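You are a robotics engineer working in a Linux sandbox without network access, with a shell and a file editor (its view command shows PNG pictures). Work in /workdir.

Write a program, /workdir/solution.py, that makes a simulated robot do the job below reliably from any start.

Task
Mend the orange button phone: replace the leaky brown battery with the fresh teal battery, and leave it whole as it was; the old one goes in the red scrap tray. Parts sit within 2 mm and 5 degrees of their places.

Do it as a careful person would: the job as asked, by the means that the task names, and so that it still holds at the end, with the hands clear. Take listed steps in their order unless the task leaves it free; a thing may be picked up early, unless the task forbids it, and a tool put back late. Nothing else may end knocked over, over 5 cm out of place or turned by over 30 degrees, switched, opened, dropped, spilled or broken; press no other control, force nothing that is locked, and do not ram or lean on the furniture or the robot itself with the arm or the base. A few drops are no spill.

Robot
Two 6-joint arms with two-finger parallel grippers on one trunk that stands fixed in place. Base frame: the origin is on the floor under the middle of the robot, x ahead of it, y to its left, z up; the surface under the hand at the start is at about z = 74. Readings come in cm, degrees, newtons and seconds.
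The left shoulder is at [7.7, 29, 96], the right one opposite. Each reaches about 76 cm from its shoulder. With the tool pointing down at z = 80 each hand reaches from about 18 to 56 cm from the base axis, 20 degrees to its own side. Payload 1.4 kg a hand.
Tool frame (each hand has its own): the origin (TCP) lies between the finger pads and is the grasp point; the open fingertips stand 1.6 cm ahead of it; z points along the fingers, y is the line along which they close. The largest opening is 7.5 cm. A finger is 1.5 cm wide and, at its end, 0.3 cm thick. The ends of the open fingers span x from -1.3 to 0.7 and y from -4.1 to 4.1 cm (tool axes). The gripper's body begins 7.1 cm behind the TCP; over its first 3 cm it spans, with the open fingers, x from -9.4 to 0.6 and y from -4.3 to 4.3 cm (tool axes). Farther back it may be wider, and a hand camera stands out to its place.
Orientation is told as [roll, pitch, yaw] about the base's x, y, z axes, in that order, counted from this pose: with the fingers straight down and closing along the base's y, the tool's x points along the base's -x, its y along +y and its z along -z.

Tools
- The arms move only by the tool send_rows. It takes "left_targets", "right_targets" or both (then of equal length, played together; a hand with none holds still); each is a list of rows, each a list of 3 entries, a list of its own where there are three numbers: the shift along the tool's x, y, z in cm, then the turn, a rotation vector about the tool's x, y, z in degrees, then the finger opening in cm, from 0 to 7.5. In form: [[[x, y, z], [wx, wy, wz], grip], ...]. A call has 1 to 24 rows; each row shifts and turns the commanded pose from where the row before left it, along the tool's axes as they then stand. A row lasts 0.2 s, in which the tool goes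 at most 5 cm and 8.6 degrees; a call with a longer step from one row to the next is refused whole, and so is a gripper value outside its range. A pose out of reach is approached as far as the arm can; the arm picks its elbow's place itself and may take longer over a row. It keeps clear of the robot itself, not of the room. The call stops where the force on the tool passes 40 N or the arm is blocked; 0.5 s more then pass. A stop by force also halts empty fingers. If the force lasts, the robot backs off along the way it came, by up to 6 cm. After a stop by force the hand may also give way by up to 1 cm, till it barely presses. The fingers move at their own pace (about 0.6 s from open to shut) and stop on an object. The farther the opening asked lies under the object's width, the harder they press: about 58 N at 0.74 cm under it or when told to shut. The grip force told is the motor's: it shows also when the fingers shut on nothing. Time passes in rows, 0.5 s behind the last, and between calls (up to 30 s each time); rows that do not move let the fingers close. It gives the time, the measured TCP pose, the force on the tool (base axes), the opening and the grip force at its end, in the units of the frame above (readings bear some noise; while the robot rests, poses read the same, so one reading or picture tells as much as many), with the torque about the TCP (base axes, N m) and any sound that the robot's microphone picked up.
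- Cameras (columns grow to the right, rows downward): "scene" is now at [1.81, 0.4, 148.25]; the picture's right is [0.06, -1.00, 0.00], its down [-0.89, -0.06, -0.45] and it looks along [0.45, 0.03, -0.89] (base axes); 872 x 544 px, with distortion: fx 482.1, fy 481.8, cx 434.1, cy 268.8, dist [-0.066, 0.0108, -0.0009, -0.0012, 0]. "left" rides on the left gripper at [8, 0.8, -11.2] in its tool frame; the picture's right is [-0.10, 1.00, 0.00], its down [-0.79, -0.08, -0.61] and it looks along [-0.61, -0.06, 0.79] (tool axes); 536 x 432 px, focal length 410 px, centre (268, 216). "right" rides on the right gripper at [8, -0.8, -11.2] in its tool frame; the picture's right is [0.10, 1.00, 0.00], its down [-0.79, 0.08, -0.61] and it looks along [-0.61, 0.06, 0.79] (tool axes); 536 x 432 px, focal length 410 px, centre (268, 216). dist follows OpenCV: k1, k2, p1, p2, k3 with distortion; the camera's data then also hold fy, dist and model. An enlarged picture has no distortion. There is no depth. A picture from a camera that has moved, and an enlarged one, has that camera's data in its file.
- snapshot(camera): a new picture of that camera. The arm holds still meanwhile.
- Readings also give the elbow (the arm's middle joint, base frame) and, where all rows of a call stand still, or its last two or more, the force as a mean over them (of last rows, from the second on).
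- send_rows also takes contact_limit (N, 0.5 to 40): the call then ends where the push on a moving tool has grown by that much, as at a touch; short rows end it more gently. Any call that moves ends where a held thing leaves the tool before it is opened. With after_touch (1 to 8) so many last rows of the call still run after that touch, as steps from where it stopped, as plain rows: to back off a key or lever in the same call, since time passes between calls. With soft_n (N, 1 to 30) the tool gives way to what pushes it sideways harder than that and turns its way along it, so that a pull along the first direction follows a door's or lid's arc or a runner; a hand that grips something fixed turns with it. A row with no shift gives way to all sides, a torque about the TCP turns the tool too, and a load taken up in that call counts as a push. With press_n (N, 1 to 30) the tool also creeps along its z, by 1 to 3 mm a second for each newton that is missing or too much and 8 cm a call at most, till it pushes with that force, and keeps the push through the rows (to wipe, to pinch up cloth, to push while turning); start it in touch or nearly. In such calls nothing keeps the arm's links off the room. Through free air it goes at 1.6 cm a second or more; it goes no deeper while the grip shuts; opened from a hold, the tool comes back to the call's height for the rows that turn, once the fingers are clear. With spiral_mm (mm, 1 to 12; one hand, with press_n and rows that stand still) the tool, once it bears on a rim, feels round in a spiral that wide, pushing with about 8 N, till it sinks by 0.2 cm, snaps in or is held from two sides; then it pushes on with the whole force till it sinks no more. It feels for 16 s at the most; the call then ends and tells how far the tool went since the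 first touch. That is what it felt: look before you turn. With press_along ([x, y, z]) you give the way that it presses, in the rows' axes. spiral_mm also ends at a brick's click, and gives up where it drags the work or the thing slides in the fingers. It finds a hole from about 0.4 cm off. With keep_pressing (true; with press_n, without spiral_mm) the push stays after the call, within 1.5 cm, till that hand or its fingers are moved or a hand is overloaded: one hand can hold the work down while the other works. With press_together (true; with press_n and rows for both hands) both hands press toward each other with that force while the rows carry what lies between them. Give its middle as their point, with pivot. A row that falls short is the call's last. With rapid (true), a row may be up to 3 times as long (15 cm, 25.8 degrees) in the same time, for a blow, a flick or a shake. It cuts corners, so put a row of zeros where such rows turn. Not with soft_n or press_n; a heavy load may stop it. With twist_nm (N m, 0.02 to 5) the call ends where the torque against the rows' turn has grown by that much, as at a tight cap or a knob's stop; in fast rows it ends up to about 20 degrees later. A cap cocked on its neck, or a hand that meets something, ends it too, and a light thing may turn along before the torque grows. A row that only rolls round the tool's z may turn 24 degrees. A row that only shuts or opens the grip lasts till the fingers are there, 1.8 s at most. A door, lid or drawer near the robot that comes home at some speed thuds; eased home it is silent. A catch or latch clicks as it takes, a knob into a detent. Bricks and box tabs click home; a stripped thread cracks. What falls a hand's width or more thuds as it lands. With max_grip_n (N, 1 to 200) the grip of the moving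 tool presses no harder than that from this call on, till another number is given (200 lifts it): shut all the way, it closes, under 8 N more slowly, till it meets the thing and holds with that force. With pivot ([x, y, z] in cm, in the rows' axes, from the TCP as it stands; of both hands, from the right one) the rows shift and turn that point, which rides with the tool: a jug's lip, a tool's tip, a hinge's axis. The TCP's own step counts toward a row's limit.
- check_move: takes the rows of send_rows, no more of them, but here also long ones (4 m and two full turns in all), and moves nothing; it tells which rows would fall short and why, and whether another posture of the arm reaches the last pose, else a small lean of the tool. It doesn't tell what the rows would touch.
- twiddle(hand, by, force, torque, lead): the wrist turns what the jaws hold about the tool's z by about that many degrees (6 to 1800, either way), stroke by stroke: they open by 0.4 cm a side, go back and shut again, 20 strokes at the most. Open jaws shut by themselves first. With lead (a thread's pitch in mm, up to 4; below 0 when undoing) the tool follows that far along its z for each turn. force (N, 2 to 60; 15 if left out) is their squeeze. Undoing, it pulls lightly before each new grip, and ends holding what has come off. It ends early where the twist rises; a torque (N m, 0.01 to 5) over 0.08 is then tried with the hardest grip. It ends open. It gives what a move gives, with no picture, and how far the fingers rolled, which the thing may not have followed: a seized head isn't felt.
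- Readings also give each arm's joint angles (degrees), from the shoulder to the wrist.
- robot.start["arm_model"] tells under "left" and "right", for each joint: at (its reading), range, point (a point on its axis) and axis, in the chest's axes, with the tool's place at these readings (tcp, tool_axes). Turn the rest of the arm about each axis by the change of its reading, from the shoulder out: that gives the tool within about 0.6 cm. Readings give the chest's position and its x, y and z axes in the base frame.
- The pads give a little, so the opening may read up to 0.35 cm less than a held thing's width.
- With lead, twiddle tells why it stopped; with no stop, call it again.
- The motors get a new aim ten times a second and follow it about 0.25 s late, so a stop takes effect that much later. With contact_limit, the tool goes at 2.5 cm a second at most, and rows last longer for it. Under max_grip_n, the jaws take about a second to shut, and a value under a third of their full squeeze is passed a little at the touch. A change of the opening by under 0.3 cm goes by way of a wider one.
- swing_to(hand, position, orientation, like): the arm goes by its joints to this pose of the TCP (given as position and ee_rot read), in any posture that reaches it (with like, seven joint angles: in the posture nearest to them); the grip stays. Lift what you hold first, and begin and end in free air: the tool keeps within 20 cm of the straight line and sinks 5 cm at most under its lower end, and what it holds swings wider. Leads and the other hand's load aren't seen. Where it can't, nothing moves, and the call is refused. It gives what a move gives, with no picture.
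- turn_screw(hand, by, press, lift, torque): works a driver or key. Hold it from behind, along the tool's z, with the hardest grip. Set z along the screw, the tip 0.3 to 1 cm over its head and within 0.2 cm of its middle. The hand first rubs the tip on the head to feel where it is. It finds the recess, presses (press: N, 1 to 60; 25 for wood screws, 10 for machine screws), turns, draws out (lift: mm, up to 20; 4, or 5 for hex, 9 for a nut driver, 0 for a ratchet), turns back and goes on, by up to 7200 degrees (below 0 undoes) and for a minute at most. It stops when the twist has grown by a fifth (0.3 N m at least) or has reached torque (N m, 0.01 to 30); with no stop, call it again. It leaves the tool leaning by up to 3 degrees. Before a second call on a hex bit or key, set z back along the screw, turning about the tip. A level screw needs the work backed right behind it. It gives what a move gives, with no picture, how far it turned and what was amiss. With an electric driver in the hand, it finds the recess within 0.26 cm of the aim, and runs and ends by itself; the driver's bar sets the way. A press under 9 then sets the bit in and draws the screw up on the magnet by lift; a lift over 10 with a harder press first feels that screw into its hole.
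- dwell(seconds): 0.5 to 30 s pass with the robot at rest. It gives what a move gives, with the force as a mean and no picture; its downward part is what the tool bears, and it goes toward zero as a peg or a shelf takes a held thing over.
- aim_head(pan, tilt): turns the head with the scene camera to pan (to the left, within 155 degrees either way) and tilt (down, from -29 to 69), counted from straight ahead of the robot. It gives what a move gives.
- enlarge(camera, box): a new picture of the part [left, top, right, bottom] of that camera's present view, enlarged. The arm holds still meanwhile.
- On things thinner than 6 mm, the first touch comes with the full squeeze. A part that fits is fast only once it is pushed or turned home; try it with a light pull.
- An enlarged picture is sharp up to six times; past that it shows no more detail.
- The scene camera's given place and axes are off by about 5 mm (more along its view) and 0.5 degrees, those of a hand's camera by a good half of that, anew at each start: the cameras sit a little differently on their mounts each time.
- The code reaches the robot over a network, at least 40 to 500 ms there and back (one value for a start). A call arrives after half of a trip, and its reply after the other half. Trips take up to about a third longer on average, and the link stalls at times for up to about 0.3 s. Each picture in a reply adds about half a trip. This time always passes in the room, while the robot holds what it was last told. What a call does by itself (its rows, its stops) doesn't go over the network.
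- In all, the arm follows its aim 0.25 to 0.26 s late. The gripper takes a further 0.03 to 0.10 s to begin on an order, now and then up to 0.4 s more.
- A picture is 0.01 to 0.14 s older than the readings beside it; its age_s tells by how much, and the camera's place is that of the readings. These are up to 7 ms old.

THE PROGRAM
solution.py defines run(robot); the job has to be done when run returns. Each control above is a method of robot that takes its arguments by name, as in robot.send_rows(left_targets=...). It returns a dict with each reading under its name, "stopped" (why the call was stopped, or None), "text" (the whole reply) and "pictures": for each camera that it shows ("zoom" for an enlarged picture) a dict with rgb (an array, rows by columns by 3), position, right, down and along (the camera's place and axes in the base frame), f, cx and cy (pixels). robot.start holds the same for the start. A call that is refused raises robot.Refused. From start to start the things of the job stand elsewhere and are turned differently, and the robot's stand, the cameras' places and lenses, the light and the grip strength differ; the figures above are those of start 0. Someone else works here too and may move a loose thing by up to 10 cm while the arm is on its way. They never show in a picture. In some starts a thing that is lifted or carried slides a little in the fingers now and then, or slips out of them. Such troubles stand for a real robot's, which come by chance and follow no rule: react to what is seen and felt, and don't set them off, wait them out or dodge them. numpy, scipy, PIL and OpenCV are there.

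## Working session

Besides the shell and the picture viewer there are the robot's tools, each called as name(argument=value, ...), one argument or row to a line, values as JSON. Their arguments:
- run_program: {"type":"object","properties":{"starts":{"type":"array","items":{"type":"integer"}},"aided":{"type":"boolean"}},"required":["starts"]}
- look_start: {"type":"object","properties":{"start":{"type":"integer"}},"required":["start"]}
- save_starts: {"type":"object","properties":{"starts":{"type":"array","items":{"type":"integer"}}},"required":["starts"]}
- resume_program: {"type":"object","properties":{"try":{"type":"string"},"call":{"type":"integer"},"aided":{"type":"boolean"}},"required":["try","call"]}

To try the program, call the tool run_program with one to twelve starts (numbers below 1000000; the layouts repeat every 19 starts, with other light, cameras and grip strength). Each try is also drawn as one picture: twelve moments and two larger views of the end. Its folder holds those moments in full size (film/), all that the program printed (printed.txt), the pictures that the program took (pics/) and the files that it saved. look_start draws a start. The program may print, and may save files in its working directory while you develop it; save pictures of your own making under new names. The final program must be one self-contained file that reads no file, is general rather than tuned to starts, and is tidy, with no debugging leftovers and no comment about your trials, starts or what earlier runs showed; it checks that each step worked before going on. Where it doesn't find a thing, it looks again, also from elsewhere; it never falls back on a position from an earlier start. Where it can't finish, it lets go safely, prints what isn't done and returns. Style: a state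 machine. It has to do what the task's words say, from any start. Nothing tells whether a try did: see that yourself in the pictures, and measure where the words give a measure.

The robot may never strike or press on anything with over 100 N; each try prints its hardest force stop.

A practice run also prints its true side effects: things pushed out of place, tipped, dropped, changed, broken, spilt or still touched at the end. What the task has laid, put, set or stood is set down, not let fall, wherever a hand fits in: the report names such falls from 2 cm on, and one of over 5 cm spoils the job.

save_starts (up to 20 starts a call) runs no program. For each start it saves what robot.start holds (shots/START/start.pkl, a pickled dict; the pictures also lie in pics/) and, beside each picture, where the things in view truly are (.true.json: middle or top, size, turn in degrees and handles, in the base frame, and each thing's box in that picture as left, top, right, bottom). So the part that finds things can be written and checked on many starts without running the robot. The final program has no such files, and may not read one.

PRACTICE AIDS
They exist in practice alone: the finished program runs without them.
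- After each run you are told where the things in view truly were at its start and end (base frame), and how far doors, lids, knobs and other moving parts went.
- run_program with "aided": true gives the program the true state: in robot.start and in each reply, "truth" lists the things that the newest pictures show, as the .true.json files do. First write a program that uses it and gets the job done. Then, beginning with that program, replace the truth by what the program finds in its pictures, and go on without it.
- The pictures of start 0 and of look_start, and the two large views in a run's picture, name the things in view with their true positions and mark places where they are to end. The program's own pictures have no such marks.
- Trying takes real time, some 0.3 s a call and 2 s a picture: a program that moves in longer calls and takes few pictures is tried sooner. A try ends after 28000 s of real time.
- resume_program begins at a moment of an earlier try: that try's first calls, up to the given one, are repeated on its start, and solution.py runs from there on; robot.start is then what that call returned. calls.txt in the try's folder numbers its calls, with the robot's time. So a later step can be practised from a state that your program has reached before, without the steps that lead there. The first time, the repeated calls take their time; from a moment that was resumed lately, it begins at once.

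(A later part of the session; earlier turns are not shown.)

```bash
cd /workdir; cat dev/lib1.py; echo ------; cat dev/kin0.py; echo ------; cat dev/e8.py; cat dev/last.sh dev/mont.py
```

```text
import pickle
np.set_printoptions(precision=2, suppress=True, linewidth=160)
DOWN=frame(np.diag([-1.,1,-1]))
FINGER=np.array([[.5,0,1.5],[.5,.281,1.61],[.53,.748,-1.18],[.57,2.337,-5.1],[-.77,-.024,1.4],[-3.865,.128,-2.1]])
def finger_edges(w):
    E=[]
    for s in(1,-1):
        Q=FINGER*[1,s,1]+[0,s*w/2,0]
        for a,b,st,tr in((0,1,.05,.08),(1,2,.13,.25),(2,3,.2,.3),(5,4,.3,.3)):
            E.append(line(*((Q[b],Q[a]) if s>0 else (Q[a],Q[b])),DARK,st,tr))
    return np.vstack(E)
def phone_marks():
    return np.vstack([arc((4.33,0,0),.65,0,360,DARK,.12)])
def phone_closed(eye):
    return np.vstack([prism(outline(-5.6,5.6,2.4,.7,.7,ORANGE),eye,0.8),line((2,-2.3,0),(2,2.3,0),LINE),phone_marks()])
class Hand:
    def __init__(s,bot,name):
        s.b=bot; s.name=name; s.robot=bot.robot; s.grip=7.5
        v=View(bot.r['pictures'][name]); v.pose=inv(s.pose)@v.pose
        T,q=fit(v,lambda e:finger_edges(s.width),np.eye(4),reaches=(25,20,12,6,3,2),sig=(.3,.3,.3,.3,.3,.3))
        print('calib',name,six(T),q); s.mount=inv(T)@v.pose
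    @property
    def pose(s):
        r=s.b.r; return frame(Rot.from_euler('xyz',r[s.name+'_ee_rot'],degrees=True).as_matrix(),r[s.name+'_position'])@DOWN
    @property
    def width(s): return s.b.r[s.name+'_width']
    @property
    def force(s): return np.array(s.b.r[s.name+'_ft_force'])
    def rows(s,rows,**k):
        r=s.robot.send_rows(**{s.name+'_targets':rows},**k); s.b.r=r; s.b.upd(r); s.grip=rows[-1][2]; return r
    def by(s,D,grip=None,step=2.5,ang=7,still=0,n=1,**k):
        g=s.grip if grip is None else grip; v=six(D); d,w=v[:3],v[3:]
        n=max(n,int(np.ceil(max(np.linalg.norm(d)/step,np.linalg.norm(w)/ang))))
        rows=[[(turn(*(w*i/n))[:3,:3].T@d/n).tolist(),(w/n).tolist(),g] for i in range(n)]+[[[0,0,0],[0,0,0],g]]*still
        for i in range(0,len(rows),24):
            r=s.rows(rows[i:i+24],**k)
            if r['stopped']: break
        return r
    def to(s,T,**k): return s.by(inv(s.pose)@T,**k)
    def slide(s,d,**k): return s.by(shift(*(s.pose[:3,:3].T@np.array(d,float))),**k)
    def jaws(s,g,n=1,**k): return s.rows([[[0,0,0],[0,0,0],g]]*n,**k)
    def look(s,box=None):
        if box is None: r=s.robot.snapshot(camera=s.name); pic=r['pictures'][s.name]
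        else: r=s.robot.enlarge(camera=s.name,box=[float(x) for x in box]); pic=r['pictures']['zoom']
        s.b.upd(r); v=View(pic,s.pose@s.mount); s.b.pics.append((pic,s.pose,s.mount,s.width,dict(s.b.truth)))
        m=np.zeros(v.hidden.shape,'u1')
        for g in(1,-1):
            Q=np.array([[.55,-.1,1.75],[.55,.4,1.75],[.55,.9,-1.1],[.6,2.5,-5.2],[.6,2.5,-7],[-5,.1,-7],[-5,.05,-3.3],[-.6,-.1,1.7]])
            cv2.fillPoly(m,[np.round(v.project(apply(s.pose,Q*[1,g,1]+[0,g*s.width/2,0]))).astype(int)],1)
        v.hidden=cv2.dilate(m,np.ones((5,5),'u1'))>0
        return v
    def show(s,tag=''):
        r=s.b.r; h=s.name
        extra=[l for l in r['text'].split('\n') if not l.startswith(('left_','right_','chest','head','clock','left joints','right joints'))]
        print(tag,h,'t',r['clock'],r[h+'_position'],r[h+'_ee_rot'],'F',r[h+'_ft_force'],'w',r[h+'_width'],r[h+'_finger_force'],r['stopped'] or '',extra or '')
class Bot:
    def __init__(s,robot):
        s.robot=robot; s.r=robot.start; s.pics=[]; s.truth={}; s.upd(s.r)
        s.L=Hand(s,'left'); s.R=Hand(s,'right')
    def upd(s,r):
        for t in r.get('truth',[]): s.truth[t['name']]=t
    def true(s,key):
        t=[t for n,t in s.truth.items() if key in n and 'centre' in t][0]
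        return shift(t['centre'][0],t['centre'][1],t['foot_top_z'][1])@turn(z=t['yaw']+90)
    def tr(s,*names):
        for n,t in s.truth.items():
            if any(a in n for a in names) and 'centre' in t: print('    ',n,t['centre'],t['yaw'],t['tilt'],t['foot_top_z'],t['size'],{k:v for k,v in t.items() if k not in('name','centre','yaw','tilt','foot_top_z','size')} or '')
    def save(s): pickle.dump(s.pics,open('pics.pkl','wb'))
TIP=shift(-.4,0,-1.5)
def lean(az,a): return turn(-np.sin(np.radians(az))*a,np.cos(np.radians(az))*a,0)
def head_edges(eye):
    return np.vstack([prism(outline(2.0,5.6,2.4,0,.7,ORANGE),eye,0.8),phone_marks()])
def cover_edges(eye):
    return prism(outline(-3.8,3.8,2.4,.7,0,ORANGE),eye,0.8)
def open_up(b,press=10):
    robot=b.robot; A,H=b.L,b.R; sg=-1
    P=b.true('phone')
    G=shift(-1.6,0,-.55)@turn(y=-28)@DOWN@TIP
    K=shift(3.0,.6*sg,0)@lean(45*sg,48)@turn(z=-45*sg)@DOWN@shift(0,0,-1.6)
    H.to(P@shift(2,5*sg,5)@K,grip=5); H.show()
    PH,q=fit(H.look(),phone_closed,P,reaches=(40,30,20,12,6,3,2)); print(six(PH),q)
    H.jaws(0.1,3)
    A.to(P@shift(-1,0,4)@G,grip=6.5); A.show()
    P,q=fit(A.look(),phone_closed,P,reaches=(40,30,20,12,6,3,2)); print(six(P),q)
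    def rel():
        nonlocal P
        P,q=fit(A.look(),phone_closed,P,reaches=(12,6,3,2)); X=inv(P)@A.pose; print('  rel',six(X@inv(G)),apply(X,[.4,0,1.5]),q); return X
    A.to(P@shift(0,0,1.5)@G); rel()
    for i in range(2):
        A.to(P@G,step=.5); A.show(); rel()
    A.jaws(0,6,max_grip_n=30); A.show('shut'); X=rel(); b.tr('phone','cover')
    H.to(PH@shift(0,0,1.5)@K); H.show()
    H.to(PH@shift(0,0,.4)@K); H.show(); 
    dn=(H.pose[:3,:3].T@-PH[:3,2]).tolist()
    H.jaws(0.1,10,press_n=press,press_along=dn,keep_pressing=True); H.show('press')
    A.slide(P[:3,2]*2.8,step=.3); A.show('up'); H.show('   '); b.tr('phone','cover')
    H.slide(PH[:3,2]*6); H.show('rel'); H.slide([0,-14,6])
    A.slide([0,0,1])
    A.to(P@shift(0,15,2)@X); A.show()
    A.slide([0,0,-4.6],step=.5,contact_limit=5); A.show('down'); b.tr('cover')
    A.jaws(6.5,3); A.slide([0,0,5]); A.look(); b.tr('phone','cover','brown')
    return P
------
class Chain:
    def __init__(s,model,chest):
        keep=[i for i,a in enumerate(model['axis']) if np.any(a)]; s.keep=keep
        s.at=np.array(model['at'])[keep]; s.lim=np.array(model['range'])[keep]
        s.axis=np.array(model['axis'])[keep]@chest[:3,:3].T; s.axis/=np.linalg.norm(s.axis,axis=1,keepdims=True)
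        s.point=apply(chest,np.array(model['point'])[keep])
        s.tool=chest@frame(Rot.from_matrix(np.array(model['tool_axes']).T).as_matrix(),model['tcp'])
    def links(s,q):
        Rs=Rot.from_rotvec(s.axis*(q-s.at)[:,None],degrees=True).as_matrix(); T=np.eye(4); out=[]
        for R,p in zip(Rs,s.point):
            T=T@frame(R,p-R@p); out.append(T)
        return np.array(out)
    def fk(s,q): return s.links(q)[-1]@s.tool
    def jac(s,q):
        L=s.links(q); T=L[-1]@s.tool; a=np.einsum('nij,nj->ni',L[:,:3,:3],s.axis); p=np.einsum('nij,nj->ni',L[:,:3,:3],s.point)+L[:,:3,3]
        return T,np.r_[np.radians(np.cross(a,T[:3,3]-p)).T,a.T]
    def ik(s,T,q=None):
        q=s.at.copy() if q is None else q.copy()
        for i in range(40):
            A,J=s.jac(q); e=np.r_[T[:3,3]-A[:3,3],Rot.from_matrix(T[:3,:3]@A[:3,:3].T).as_rotvec(degrees=True)]
            if np.abs(e).max()<1e-3: return q,np.minimum(q-s.lim[:,0],s.lim[:,1]-q)
            d=np.linalg.solve(J.T@J+1e-4*np.eye(6),J.T@e); q=np.clip(q+d*min(1,25/np.abs(d).max()),s.lim[:,0],s.lim[:,1])
        return None,None
    def balls(s,q,w):
        L=s.links(q); T=L[-1]@s.tool; P=np.einsum('nij,nj->ni',L[:,:3,:3],s.point)+L[:,:3,3]
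        B=[]
        for g in(1,-1):
            for x,y,z,r in((0,.2,1.1,.55),(-.4,.3,0,.9),(-.5,.7,-1.8,1.1),(-2.2,.5,-1.6,.9),(-.7,1.1,-3.8,1.3),(-3.8,.9,-3.4,1.1),(-.8,1.2,-6,1.5),(-3.4,1.2,-6,1.5),(-5.8,1.2,-5.6,1.5),(-7.6,1.2,-6.8,1.5)):
                B.append([x,g*(w/2+y),z,r])
            for x in(-1,-4.4,-7.8): B.append([x,g*2.9,-8.6,2.0])
        B+=[[-1,0,-8.6,2],[-7.8,0,-8.6,2],[-4.4,0,-11,3.4],[-4.4,0,-14,3.4],[-4.4,0,-17,3.6],[8.7,0,-12,2.8],[2,0,-11,1.3],[5,0,-12.5,1.5]]
        B=np.array(B); B[:,:3]=apply(T,B[:,:3])
        c=apply(T,[-4.4,0,-16.6]); u=(P[4]-c)/np.linalg.norm(P[4]-c)
        X=[[*(c+u*4),3.8],[*(c+u*6.5),3.5],[*P[3],4.8],[*((P[3]+c+u*5)/2),4]]+[[*(P[3]+(P[2]-P[3])*k),4.2] for k in(.2,.4,.6,.8,1)]
        return np.vstack([B,X])
def gap(A,B): return (np.linalg.norm(A[:,None,:3]-B[None,:,:3],axis=2)-A[:,None,3]-B[None,:,3]).min()
------
def run(robot):
    b=Bot(robot); A=b.L
    open_up(b)
    A.slide([-5,15,8]); A=b.R
    P=b.true('phone')
    def head(eye):
        S=[line(a,c,DARK,.1,.08) for y in np.arange(-.9,1,.3) for a,c in(((2.55,y-.055,0),(3.25,y-.055,0)),((3.25,y+.055,0),(2.55,y+.055,0)))]
        return np.vstack([head_edges(eye)]+S)
    A.to(P@shift(-1.4,0,3)@DOWN@TIP,grip=7.5); A.show()
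    Q,q=fit(A.look(),head_edges,P,reaches=(40,30,20,12,6,3,2),sig=(1,1,1,2,2,2)); 
    P=Q; P[:3,:3]=turn(-1.3,2.3,-35.6)[:3,:3]
    def rel():
        nonlocal P
        P,q=fit(A.look(),head_edges,P,reaches=(12,6,3,2),sig=(1,1,1,.1,.1,.1)); X=inv(P)@A.pose; print('  rel',six(X@DOWN),apply(X,[0,0,1.6]),q); return X
    rel()
    G=shift(-1.45,0,-.6)@DOWN@shift(0,0,-1.6)
    A.to(P@shift(0,0,1.)@G,grip=4.1); rel()
    A.to(P@shift(0,0,.6)@G); rel()
    A.to(P@G,step=.3); A.show(); rel()
    A.jaws(0,6,max_grip_n=20); A.show('shut'); rel(); b.tr('phone','brown')
    for i in range(5):
        A.slide([0,0,.5]); A.show('up'); b.tr('phone','brown')
    A.look()
    A.slide([0,0,1]); A.slide([-9,-16,0]); A.slide([0,0,-5.5],step=.5,contact_limit=6); A.show(); A.jaws(5,3); A.slide([0,0,4]); b.tr('brown'); A.look()
    P=b.true('phone')
    for yaw,pitch,off in((0,0,(-3,0,3.5)),(0,-25,(-1.4,0,2.5)),(0,30,(-1,0,5.5)),(45,0,(-3,-2,3)),(90,0,(0,-3.5,3)),(90,-42,(0,-4.5,2)),(130,0,(2,-2,3)),(-40,0,(-3,2,3))):
        A.to(P@shift(*off)@turn(z=yaw)@turn(y=pitch)@DOWN@TIP,grip=7.5); A.show()
        v=A.look(); u=v.project(apply(P,[0,0,-.5])); A.look([u[0]-150,max(0,u[1]-135),u[0]+150,max(0,u[1]-135)+242])
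    b.save()
#!/bin/bash
# montage of the pictures of the newest run: cols width [filter]
d=$(ls -d /workdir/runs/* | tail -1); cd $d/pics
python3 /workdir/dev/mont.py /workdir/v/m.jpg $1 $2 $(ls *.png | grep -v '^000' | ${3:-cat})
import sys,cv2,numpy as np
out=sys.argv[1]; cols=int(sys.argv[2]); w=int(sys.argv[3]); fs=sys.argv[4:]
ims=[]
for f in fs:
    im=cv2.imread(f); s=w/im.shape[1]
    im=cv2.resize(im,None,fx=s,fy=s,interpolation=cv2.INTER_AREA if s<1 else cv2.INTER_CUBIC)
    cv2.putText(im,'/'.join(f.split('/')[-3:]).replace('/pics','').replace('.png',''),(4,14),0,0.45,(0,255,255),1)
    ims.append(im)
h=max(i.shape[0] for i in ims)
ims=[cv2.copyMakeBorder(i,0,h-i.shape[0],0,w-i.shape[1],0) for i in ims]
while len(ims)%cols: ims.append(ims[0]*0)
cv2.imwrite(out,np.vstack([np.hstack(ims[i:i+cols]) for i in range(0,len(ims),cols)]))
```

```bash
cd /workdir; cat shots/0/pics/000_scene.true.json | head -c 3500; echo; cat runs/010_start0/printed.txt | cut -c1-260 | head -80; ls runs/010_start0/pics | head -80; cat dev/bundle.py
```

```text
{"time_s": 0.0, "things": [{"name": "orange button phone", "centre": [37.4, -5.7, 75.3], "size": [4.8, 11.2, 1.5], "yaw": -124.0, "tilt": 0, "foot_top_z": [74.6, 76.1], "box": [460, 242, 519, 306]}, {"name": "fresh teal battery", "centre": [38.5, -13.6, 75.6], "size": [3.4, 5.3, 0.6], "yaw": -122.0, "tilt": 0, "foot_top_z": [75.3, 75.8], "box": [520, 253, 554, 287]}, {"name": "orange battery cover", "centre": [35.9, -4.7, 75.7], "size": [4.8, 7.6, 0.8], "yaw": -124.0, "tilt": 0, "foot_top_z": [75.3, 76.1], "box": [460, 256, 509, 305]}, {"name": "scrap", "top": [33.9, 23.1, 74.4], "size": [11.4, 14.4], "yaw": -90.0}, {"name": "red scrap tray", "centre": [33.9, 23.1, 75.5], "size": [12.0, 15.0, 3.0], "yaw": -90.0, "tilt": 0, "foot_top_z":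 [74.0, 77.0], "box": [270, 236, 358, 328]}, {"name": "blue repair pad", "centre": [39.2, -6.7, 74.6], "size": [20.0, 23.0, 1.3], "yaw": -122.0, "tilt": 0, "foot_top_z": [74.0, 75.3], "box": [410, 195, 577, 352]}, {"name": "battery leaflet", "centre": [71.4, -16.7, 87.3], "size": [42.0, 19.3, 26.5], "yaw": -77.0, "tilt": 0, "foot_top_z": [74.0, 100.5], "box": [436, -23, 695, 179]}]}
calib left [ 0.    0.05  0.21 -0.1  -0.07  0.07] 0.9841269841269841
calib right [ 0.4  -0.22 -0.1  -0.1  -0.1   0.03] 1.0
 right t 2.4 [38.43, -14.06, 82.28] [47.5, 0.2, 11.2] F [-3.6, -0.4, 0.5] w 5.01 0.0  
[ 37.55  -5.57  76.49  -0.74   4.   -34.97] 1.0
 left t 6.8 [34.99, -3.89, 81.27] [-0.4, -28.1, -33.4] F [-1.7, 2.8, 0.0] w 6.5 0.0  
[ 37.52  -6.53  76.85  -1.23  -1.63 -32.53] 0.9774436090225563
  rel [-0.19  0.02  1.4   0.23  0.73 -0.75] [-1.8   0.04  0.87] 0.9736842105263158
 left t 9.3 [36.02, -5.88, 77.92] [-0.9, -30.9, -32.2] F [0.2, 0.3, 0.2] w 6.5 0.0  
  rel [ 0.54 -0.13  0.22 -0.01 -0.89 -0.11] [-1.05 -0.13 -0.36] 0.9624060150375939
 left t 10.4 [35.65, -5.55, 77.59] [-0.8, -30.0, -31.9] F [-1.4, 2.9, 0.8] w 6.5 0.1  
  rel [ 0.04 -0.01 -0.14  0.01  0.05  0.35] [-1.56 -0.02 -0.69] 0.9511278195488722
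shut left t 13.2 [35.62, -5.43, 77.53] [-0.8, -29.8, -31.7] F [1.2, 0.1, 0.0] w 4.7 27.7  
  rel [-0.08  0.01 -0.22 -0.09  0.22  0.45] [-1.69 -0.01 -0.77] 0.9264705882352942
     orange button phone [37.4, -5.7, 75.3] -124.0 0 [74.6, 76.1] [4.8, 11.2, 1.5] 
     orange battery cover [36.0, -4.7, 75.7] -124.0 0 [75.3, 76.1] [4.8, 7.6, 0.8] 
 right t 14.6 [40.03, -9.36, 78.91] [49.2, 3.6, 9.7] F [-4.1, 0.1, 0.9] w 0.0 29.4  
 right t 15.5 [39.87, -8.91, 77.86] [49.2, 4.0, 10.3] F [1.9, -0.1, 0.2] w 0.0 28.8  
press right t 18.0 [40.2, -7.93, 77.31] [53.5, 3.7, 9.9] F [-2.3, -0.6, 6.7] w 0.0 28.8  
up left t 20.6 [35.29, -5.02, 79.88] [-0.5, -29.1, -31.9] F [1.9, -1.4, -2.3] w 4.7 27.8  ['heard: pop']
    right t 20.6 [40.16, -7.76, 77.21] [55.0, 4.3, 9.7] F [-1.2, -1.4, 8.9] w 0.0 28.8  ['heard: pop']
     orange button phone [37.4, -5.4, 75.3] -124.0 0 [74.6, 76.1] [4.8, 11.2, 1.5] 
     orange battery cover [35.6, -4.2, 78.0] -124.0 1 [77.6, 78.5] [4.8, 7.6, 0.8] 
rel right t 21.8 [39.8, -8.09, 79.57] [50.1, 4.6, 10.1] F [0.7, 0.5, -0.1] w 0.0 29.1  
 left t 26.5 [43.91, 7.16, 80.04] [-1.0, -30.7, -31.5] F [0.8, -0.4, 0.3] w 4.7 28.3  
down left t 29.2 [43.96, 7.06, 76.22] [-0.9, -30.5, -31.5] F [-0.3, 1.2, 0.6] w 4.7 28.1 stopped in row 10 (left hand): the force on the tool changed by as much as was asked; the commanded pose now lies on the row's line, as far along as the tool got ["stopped
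     orange battery cover [44.1, 7.5, 74.6] -124.0 1 [74.1, 75.1] [4.8, 7.6, 0.8] 
     orange button phone [37.4, -5.4, 75.3] -124.0 0 [74.6, 76.1] [4.8, 11.2, 1.5] 
     orange battery cover [44.1, 7.5, 74.4] -124.0 0 [74.0, 74.7] [4.8, 7.6, 0.8] 
     leaky brown battery [36.1, -4.6, 75.6] -124.0 0 [75.3, 75.8] [3.4, 5.3, 0.6] 
 right t 36.7 [36.68, -4.96, 80.64] [0.5, -0.2, -33.8] F [-3.2, -2.6, 0.7] w 7.51 0.1  
  rel [-1.18  0.25  4.68  2.38 -1.99  1.81] [-1.12  0.32  3.08] 0.7785714285714286
  rel [-1.59 -0.22  2.04 -0.5  -0.27  0.23] [-1.58 -0.23  0.44] 0.75
  rel [-1.57  0.15  1.61  0.01  0.15 -0.35] [-1.57  0.15  0.01] 0.7413793103448276
 right t 40.2 [36.36, -4.93, 77.15] [-1.7, 1.8, -35.4] F [1.1, 2.0, -0.3] w 4.12 0.1  
  rel [-1.55  0.15  1.07  0.19  0.03  0.25] [-1.55  0.16 -0.53] 0.7894736842105263
shut right t 42.7 [36.33, -4.86, 77.11] [-1.4, 2.0, -35.4] F [0.8, 0.8, 1.6] w 3.32 17.0  
  rel [-3.52 -0.1   2.72  0.49  0.22  0.25] [-3.52 -0.09  1.12] 0.6666666666666666
     orange button phone [37.4, -5.3, 75.3] -124.0 0 [74.6, 76.1] [4.8, 11.2, 1.5] 
     leaky brown battery [36.2, -4.4, 75.6] -124.0 0 [75.3, 75.9] [3.4, 5.3, 0.6] 
up right t 43.6 [36.23, -4.91, 77.17] [-1.6, 2.1, -35.4] F [0.9, 1.2, -1.1] w 3.32 16.7  
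     orange button phone [37.4, -5.3, 75.3] -124.0 0 [74.6, 76.1] [4.8, 11.2, 1.5] 
     leaky brown battery [36.1, -4.5, 75.6] -124.0 0 [75.3, 75.9] [3.4, 5.3, 0.6] 
up right t 44.3 [36.05, -5.04, 77.44] [-2.0, 2.2, -35.4] F [-1.6, -1.7, -0.3] w 3.32 16.6  
     orange button phone [37.3, -5.3, 75.3] -124.0 0 [74.6, 76.1] [4.8, 11.2, 1.5] 
     leaky brown battery [35.9, -4.6, 75.9] -124.0 1 [75.5, 76.2] [3.4, 5.3, 0.6] 
up right t 45.1 [35.93, -5.04, 78.02] [-2.2, 2.3, -35.4] F [1.6, 1.2, -1.6] w 3.32 16.6  
     orange button phone [37.3, -5.3, 75.3] -124.0 0 [74.6, 76.1] [4.8, 11.2, 1.5] 
     leaky brown battery [35.9, -4.7, 76.4] -124.0 1 [76.1, 76.7] [3.4, 5.3, 0.6] 
up right t 45.9 [35.99, -5.12, 78.49] [-2.3, 2.3, -35.7] F [0.7, -0.2, -2.5] w 3.32 17.2  
     orange button phone [37.3, -5.3, 75.3] -124.0 0 [74.6, 76.1] [4.8, 11.2, 1.5] 
     leaky brown battery [35.9, -4.7, 76.9] -124.0 1 [76.5, 77.2] [3.4, 5.3, 0.6] 
up right t 46.6 [35.99, -5.03, 78.91] [-2.2, 2.3, -35.7] F [-0.2, -0.5, -0.7] w 3.32 17.2  
     orange button phone [37.3, -5.3, 75.3] -124.0 0 [74.6, 76.1] [4.8, 11.2, 1.5] 
     leaky brown battery [35.9, -4.6, 77.3] -124.0 1 [77.0, 77.6] [3.4, 5.3, 0.6] 
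 right t 52.6 [27.31, -21.01, 75.84] [-1.8, 2.0, -35.8] F [-0.3, 0.4, -0.5] w 3.32 16.3 stopped in row 11 (right hand): the force on the tool changed by as much as was asked; the commanded pose now lies on the row's line, as far along as the tool got ["stopped
     leaky brown battery [27.4, -20.9, 74.3] -124.0 0 [74.0, 74.6] [3.4, 5.3, 0.6] 
 right t 57.2 [35.4, -4.01, 81.34] [0.5, -0.2, -34.0] F [0.9, 1.6, 0.5] w 7.53 0.0  
 right t 58.8 [35.84, -4.31, 79.95] [-0.7, -24.7, -33.5] F [2.2, 1.6, -1.5] w 7.53 0.0  
 right t 61.1 [37.19, -5.37, 82.98] [0.9, 28.9, -33.9] F [0.1, -0.6, -0.2] w 7.53 0.0  
 right t 63.5 [34.04, -5.27, 80.32] [0.3, 1.4, 10.7] F [3.4, 2.4, -0.8] w 7.53 0.0  
 right t 65.7 [35.63, -7.8, 80.51] [-0.2, 0.1, 56.0] F [0.1, 1.2, -1.2] w 7.53 0.0  
 right t 67.8 [34.4, -9.58, 79.55] [-0.3, -41.9, 56.8] F [0.9, 0.6, -0.1] w 7.53 0.0  
 right t 70.4 [37.98, -7.76, 80.78] [-0.5, -0.7, 95.5] F [1.4, 0.5, 0.8] w 7.53 0.1  
 right t 76.9 [35.91, -2.46, 80.29] [-0.7, -0.5, -73.5] F [1.8, 1.8, -0.1] w 7.53 0.1  
000_left.json
000_left.png
000_right.json
000_right.png
000_scene.json
000_scene.png
002_right.json
002_right.png
006_left.json
006_left.png
008_left.json
008_left.png
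010_left.json
010_left.png
012_left.json
012_left.png
015_left.json
015_left.png
030_left.json
030_left.png
033_right.json
033_right.png
034_right.json
034_right.png
037_right.json
037_right.png
039_right.json
039_right.png
041_right.json
041_right.png
044_right.json
044_right.png
050_right.json
050_right.png
058_right.json
058_right.png
060_right.json
060_right.png
061_zoom.json
061_zoom.png
063_right.json
063_right.png
064_zoom.json
064_zoom.png
067_right.json
067_right.png
068_zoom.json
068_zoom.png
070_right.json
070_right.png
071_zoom.json
071_zoom.png
073_right.json
073_right.png
074_zoom.json
074_zoom.png
077_right.json
077_right.png
078_zoom.json
078_zoom.png
080_right.json
080_right.png
081_zoom.json
081_zoom.png
085_right.json
085_right.png
086_zoom.json
086_zoom.png
import sys; sys.path.insert(0,'dev')
exec(open('dev/vis0.py').read()); exec(open('dev/lib1.py').read())
def mkview(rec):
    pic,pose,mount,w,tr=rec; v=View(pic,pose@mount); m=np.zeros(v.hidden.shape,'u1')
    for g in(1,-1):
        Q=np.array([[.55,-.1,1.75],[.55,.4,1.75],[.55,.9,-1.1],[.6,2.5,-5.2],[.6,2.5,-7],[-5,.1,-7],[-5,.05,-3.3],[-.6,-.1,1.7]])
        cv2.fillPoly(m,[np.round(v.project(apply(pose,Q*[1,g,1]+[0,g*w/2,0]))).astype(int)],1)
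    v.hidden=cv2.dilate(m,np.ones((7,7),'u1'))>0
    return v
def rect(x0,x1,y0,y1,z,kind,step=.15,trim=.1):
    c=[(x0,y0,z),(x1,y0,z),(x1,y1,z),(x0,y1,z)]
    return np.vstack([line(c[i],c[(i+1)%4],kind,step,trim) for i in range(4)])
def bundle(views,Ts,model,p,free,reaches=(8,6,4,3,2,2)):
    n=len(free)
    for reach in reaches:
        N=n+6*len(views); H=np.zeros((N,N)); g=np.zeros(N); R=[]
        for k,(v,T) in enumerate(zip(views,Ts)):
            eye=apply(inv(T),v.pose[:3,3]); E=model(eye,p); hit,nn,seen,ok=measure(v,E,T,reach)
            res=lambda E,T:((v.project(apply(T,E[:,:3]))-hit)*nn).sum(1)
            r=res(E,T); J=[]
            for f in free:
                for e in(1e-5,-1e-5):
                    E2=model(eye,{**p,f:p[f]+e})
                    if E2.shape==E.shape and abs(E2-E).max()<1e-3: J.append((res(E2,T)-r)/e); break
                else: J.append(r*0)
            J=np.stack(J+[(res(E,T@unsix(1e-3*e))-r)/1e-3 for e in np.eye(6)],1)
            w=ok/(1+(r/max(.4,reach*.25))**2); idx=np.r_[0:n,n+6*k:n+6*k+6]
            H[np.ix_(idx,idx)]+=J.T@(w[:,None]*J); g[idx]+=J.T@(w*r); R.append(abs(r[ok]))
        H+=np.eye(N)*1e-1; H[:n,:n]+=np.eye(n)*10; dx=-np.linalg.solve(H,g)
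        for i,f in enumerate(free): p[f]+=dx[i]
        Ts=[T@unsix(dx[n+6*k:n+6*k+6]) for k,T in enumerate(Ts)]
    sd=np.sqrt(np.diag(inv(H)))
    print({f:(round(float(p[f]),3),round(float(sd[i]),3)) for i,f in enumerate(free)},np.round([np.median(r) for r in R],2))
    return Ts
def slots(): return np.vstack([line(a,c,DARK,.1,.08) for y in np.arange(-.9,1,.3) for a,c in(((2.55,y-.055,0),(3.25,y-.055,0)),((3.25,y+.055,0),(2.55,y+.055,0)))])
```

View /workdir/start0/pics/000_scene.png

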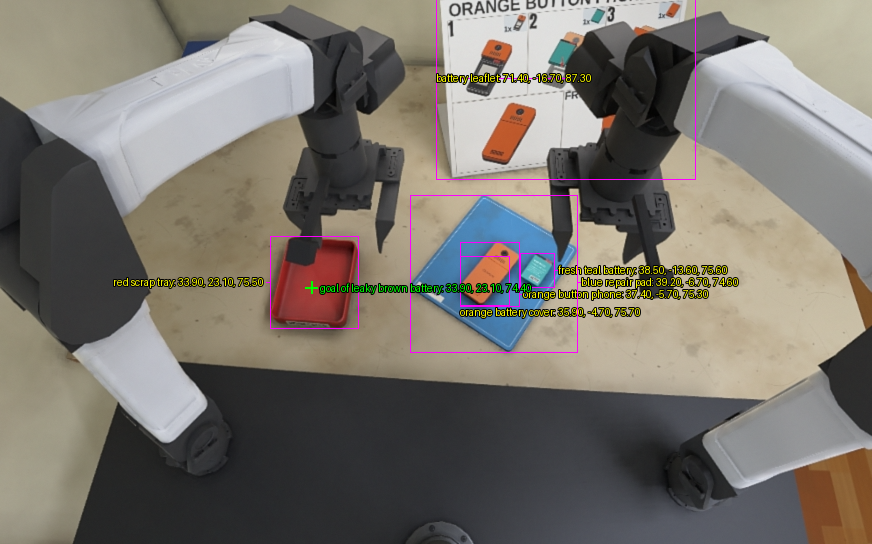

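```bash
cd /workdir/runs/010_start0/pics; python3 /workdir/dev/mont.py /workdir/v/m.jpg 3 640 037_right.png 044_right.png 050_right.png 060_right.png 061_zoom.png 064_zoom.png 068_zoom.png 074_zoom.png 078_zoom.png; cat /workdir/dev/t3.py /workdir/dev/t4.py
```

```text
exec(open('dev/bundle.py').read())
pics=pickle.load(open('runs/010_start0/pics.pkl','rb'))[-16:]
T0=shift(37.3,-5.8,76.0)@turn(-1.3,2.3,-35.5)
p=dict(hx=2.02,hz=.8,r=.7,lx=4.33,lr=.65,a0=-1.9,a1=.7,ay=1.4,az=-.8,m0=-3.8,m1=-2.2,my=1.2,r0=1.4,r1=1.8,ry0=-1.5,ry1=-.3,rz=-.2,bw=2.25,bx=5.45,br=.6,bz=-.7,bw2=2.25,bx2=5.45,br2=.6,bz2=-1.4)
def head(eye,p):
    E=outline(p['hx'],5.6,2.4,0,p['r'],ORANGE); fr=E[:,4]<-.999; f=facing(E,eye)>0
    keep=~(fr&f); E[f,2]-=p['hz']
    return np.vstack([E[keep],arc((p['lx'],0,0),p['lr'],0,360,DARK,.12)])
def inner(eye,p):
    return np.vstack([head(eye,p),rect(p['a0'],p['a1'],-p['ay'],p['ay'],p['az'],BRIGHT),rect(p['m0'],p['m1'],-p['my'],p['my'],p['az'],BRIGHT),rect(p['r0'],p['r1'],p['ry0'],p['ry1'],p['rz'],ORANGE,.1,.06)])
views=[];Ts=[]
for i in range(0,16,2):
    v=mkview(pics[i]); T,q=fit(v,lambda e:inner(e,p),T0,reaches=[30,20,12,8,6],sig=(1,1,1,1,1,1)); 
    v=mkview(pics[i+1]); T,q=fit(v,lambda e:inner(e,p),T,reaches=[12,8,6],sig=(1,1,1,1,1,1)); views.append(v); Ts.append(T)
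fr='hx hz r lx lr a0 a1 ay az m0 m1 my r0 r1 ry0 ry1 rz'.split()
Ts=bundle(views,Ts,inner,p,fr,(14,12,10,8,6,4,3,2,2))
for T in Ts: print(six(inv(T0)@T))
def full(eye,p):
    U=outline(-p['bx'],5.6,p['bw'],p['br'],.7,DARK,p['bz']); Lo=outline(-p['bx2'],5.6,p['bw2'],p['br2'],.7,DARK,p['bz2'])
    U=U[(facing(U,eye)<-.03)&(U[:,0]<1)]; Lo=Lo[(facing(Lo,eye)>.2)&(Lo[:,0]<1)]
    return np.vstack([inner(eye,p),U,Lo])
Ts=bundle(views,Ts,full,p,fr+'bw bx br bz bw2 bx2 br2 bz2'.split(),(8,6,4,3,2,2))
pickle.dump((Ts,p),open('v/bay.pkl','wb'))
ims=[]
for v,T in zip(views,Ts):
    d={}; T,q=fit(v,lambda e:full(e,p),T,reaches=[2],dbg=d); ims.append(overlay(v,T,d,1))
cv2.imwrite('v/m.jpg',np.vstack([np.hstack(ims[i:i+4]) for i in(0,4)]))
exec(open('dev/bundle.py').read())
pics=pickle.load(open('runs/010_start0/pics.pkl','rb'))[-16:]
Ts,p=pickle.load(open('v/bay.pkl','rb'))
ims=[]
def box(x0,x1,y0,y1,z0,z1):
    c=[(x0,y0),(x1,y0),(x1,y1),(x0,y1)]; S=[]
    for i in range(4):
        S+=[((*c[i],z1),(*c[(i+1)%4],z1)),((*c[i],z0),(*c[i],z1))]
    return S
W=box(-5.3,-4.15,-1.95,1.95,-.6,-.18)+box(1.3,1.92,-2.1,2.1,-.6,-.18)+box(-4.15,1.3,-1.76,1.76,-.76,-.56)
for k in (0,4,6,5):
    v=mkview(pics[2*k+1]); T=Ts[k]
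    im=np.clip((v.rgb[:,:,::-1]-10)*3,0,255).astype('u1'); s=1.7
    im=cv2.resize(im,None,fx=s,fy=s,interpolation=cv2.INTER_CUBIC)
    for a,b in W:
        for t in np.linspace(0,1,2+int(np.linalg.norm(np.subtract(a,b))*2)):
            u=(v.project(apply(T,np.array(a)*t+np.array(b)*(1-t)))+.5)*s-.5
            cv2.circle(im,(int(round(u[0])),int(round(u[1]))),1,(0,0,255),-1)
    ims.append(im)
cv2.imwrite('v/m.jpg',np.vstack([np.hstack(ims[i:i+2]) for i in(0,2)]))
```

View /workdir/v/m.jpg

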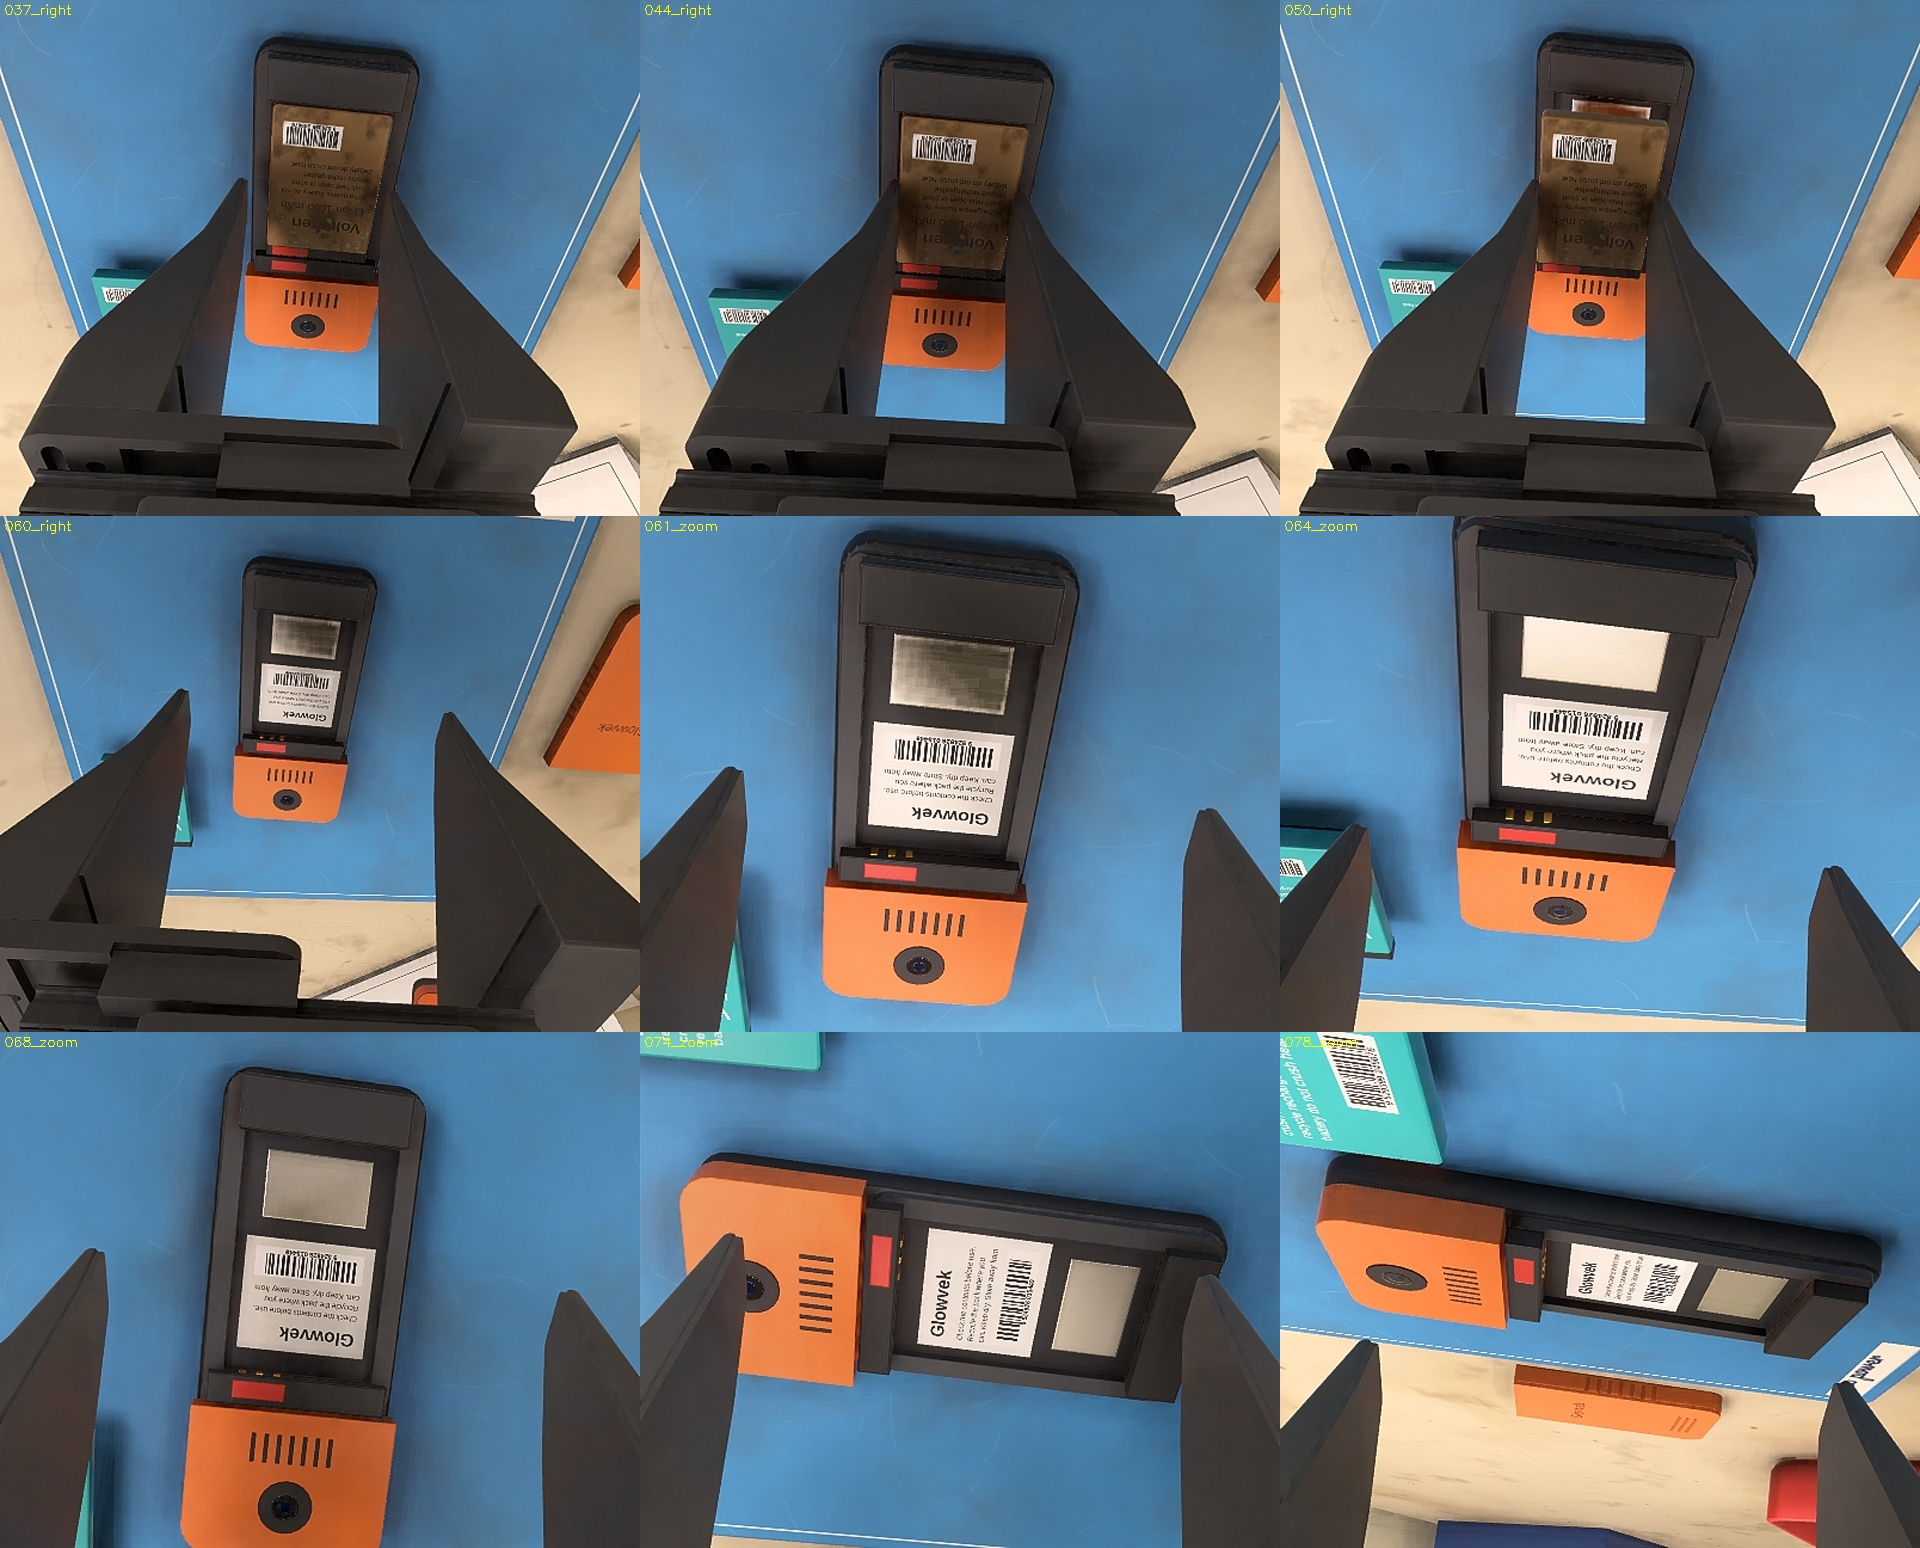

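```bash
cd /workdir/runs; ls; ls 003*/pics | grep png; cd 003*/pics; python3 /workdir/dev/mont.py /workdir/v/m.jpg 4 480 $(ls *.png | grep -v '^000' | tail -12)
```

```text
002_start5
003_start0
004_start0
005_start0
006_start0
007_start0
008_start0
009_start0
010_start0
011_start0
011_start3
011_start5
000_left.png
000_right.png
000_scene.png
002_zoom.png
006_right.png
007_zoom.png
010_right.png
011_zoom.png
015_right.png
016_zoom.png
019_right.png
020_zoom.png
024_right.png
025_zoom.png
```

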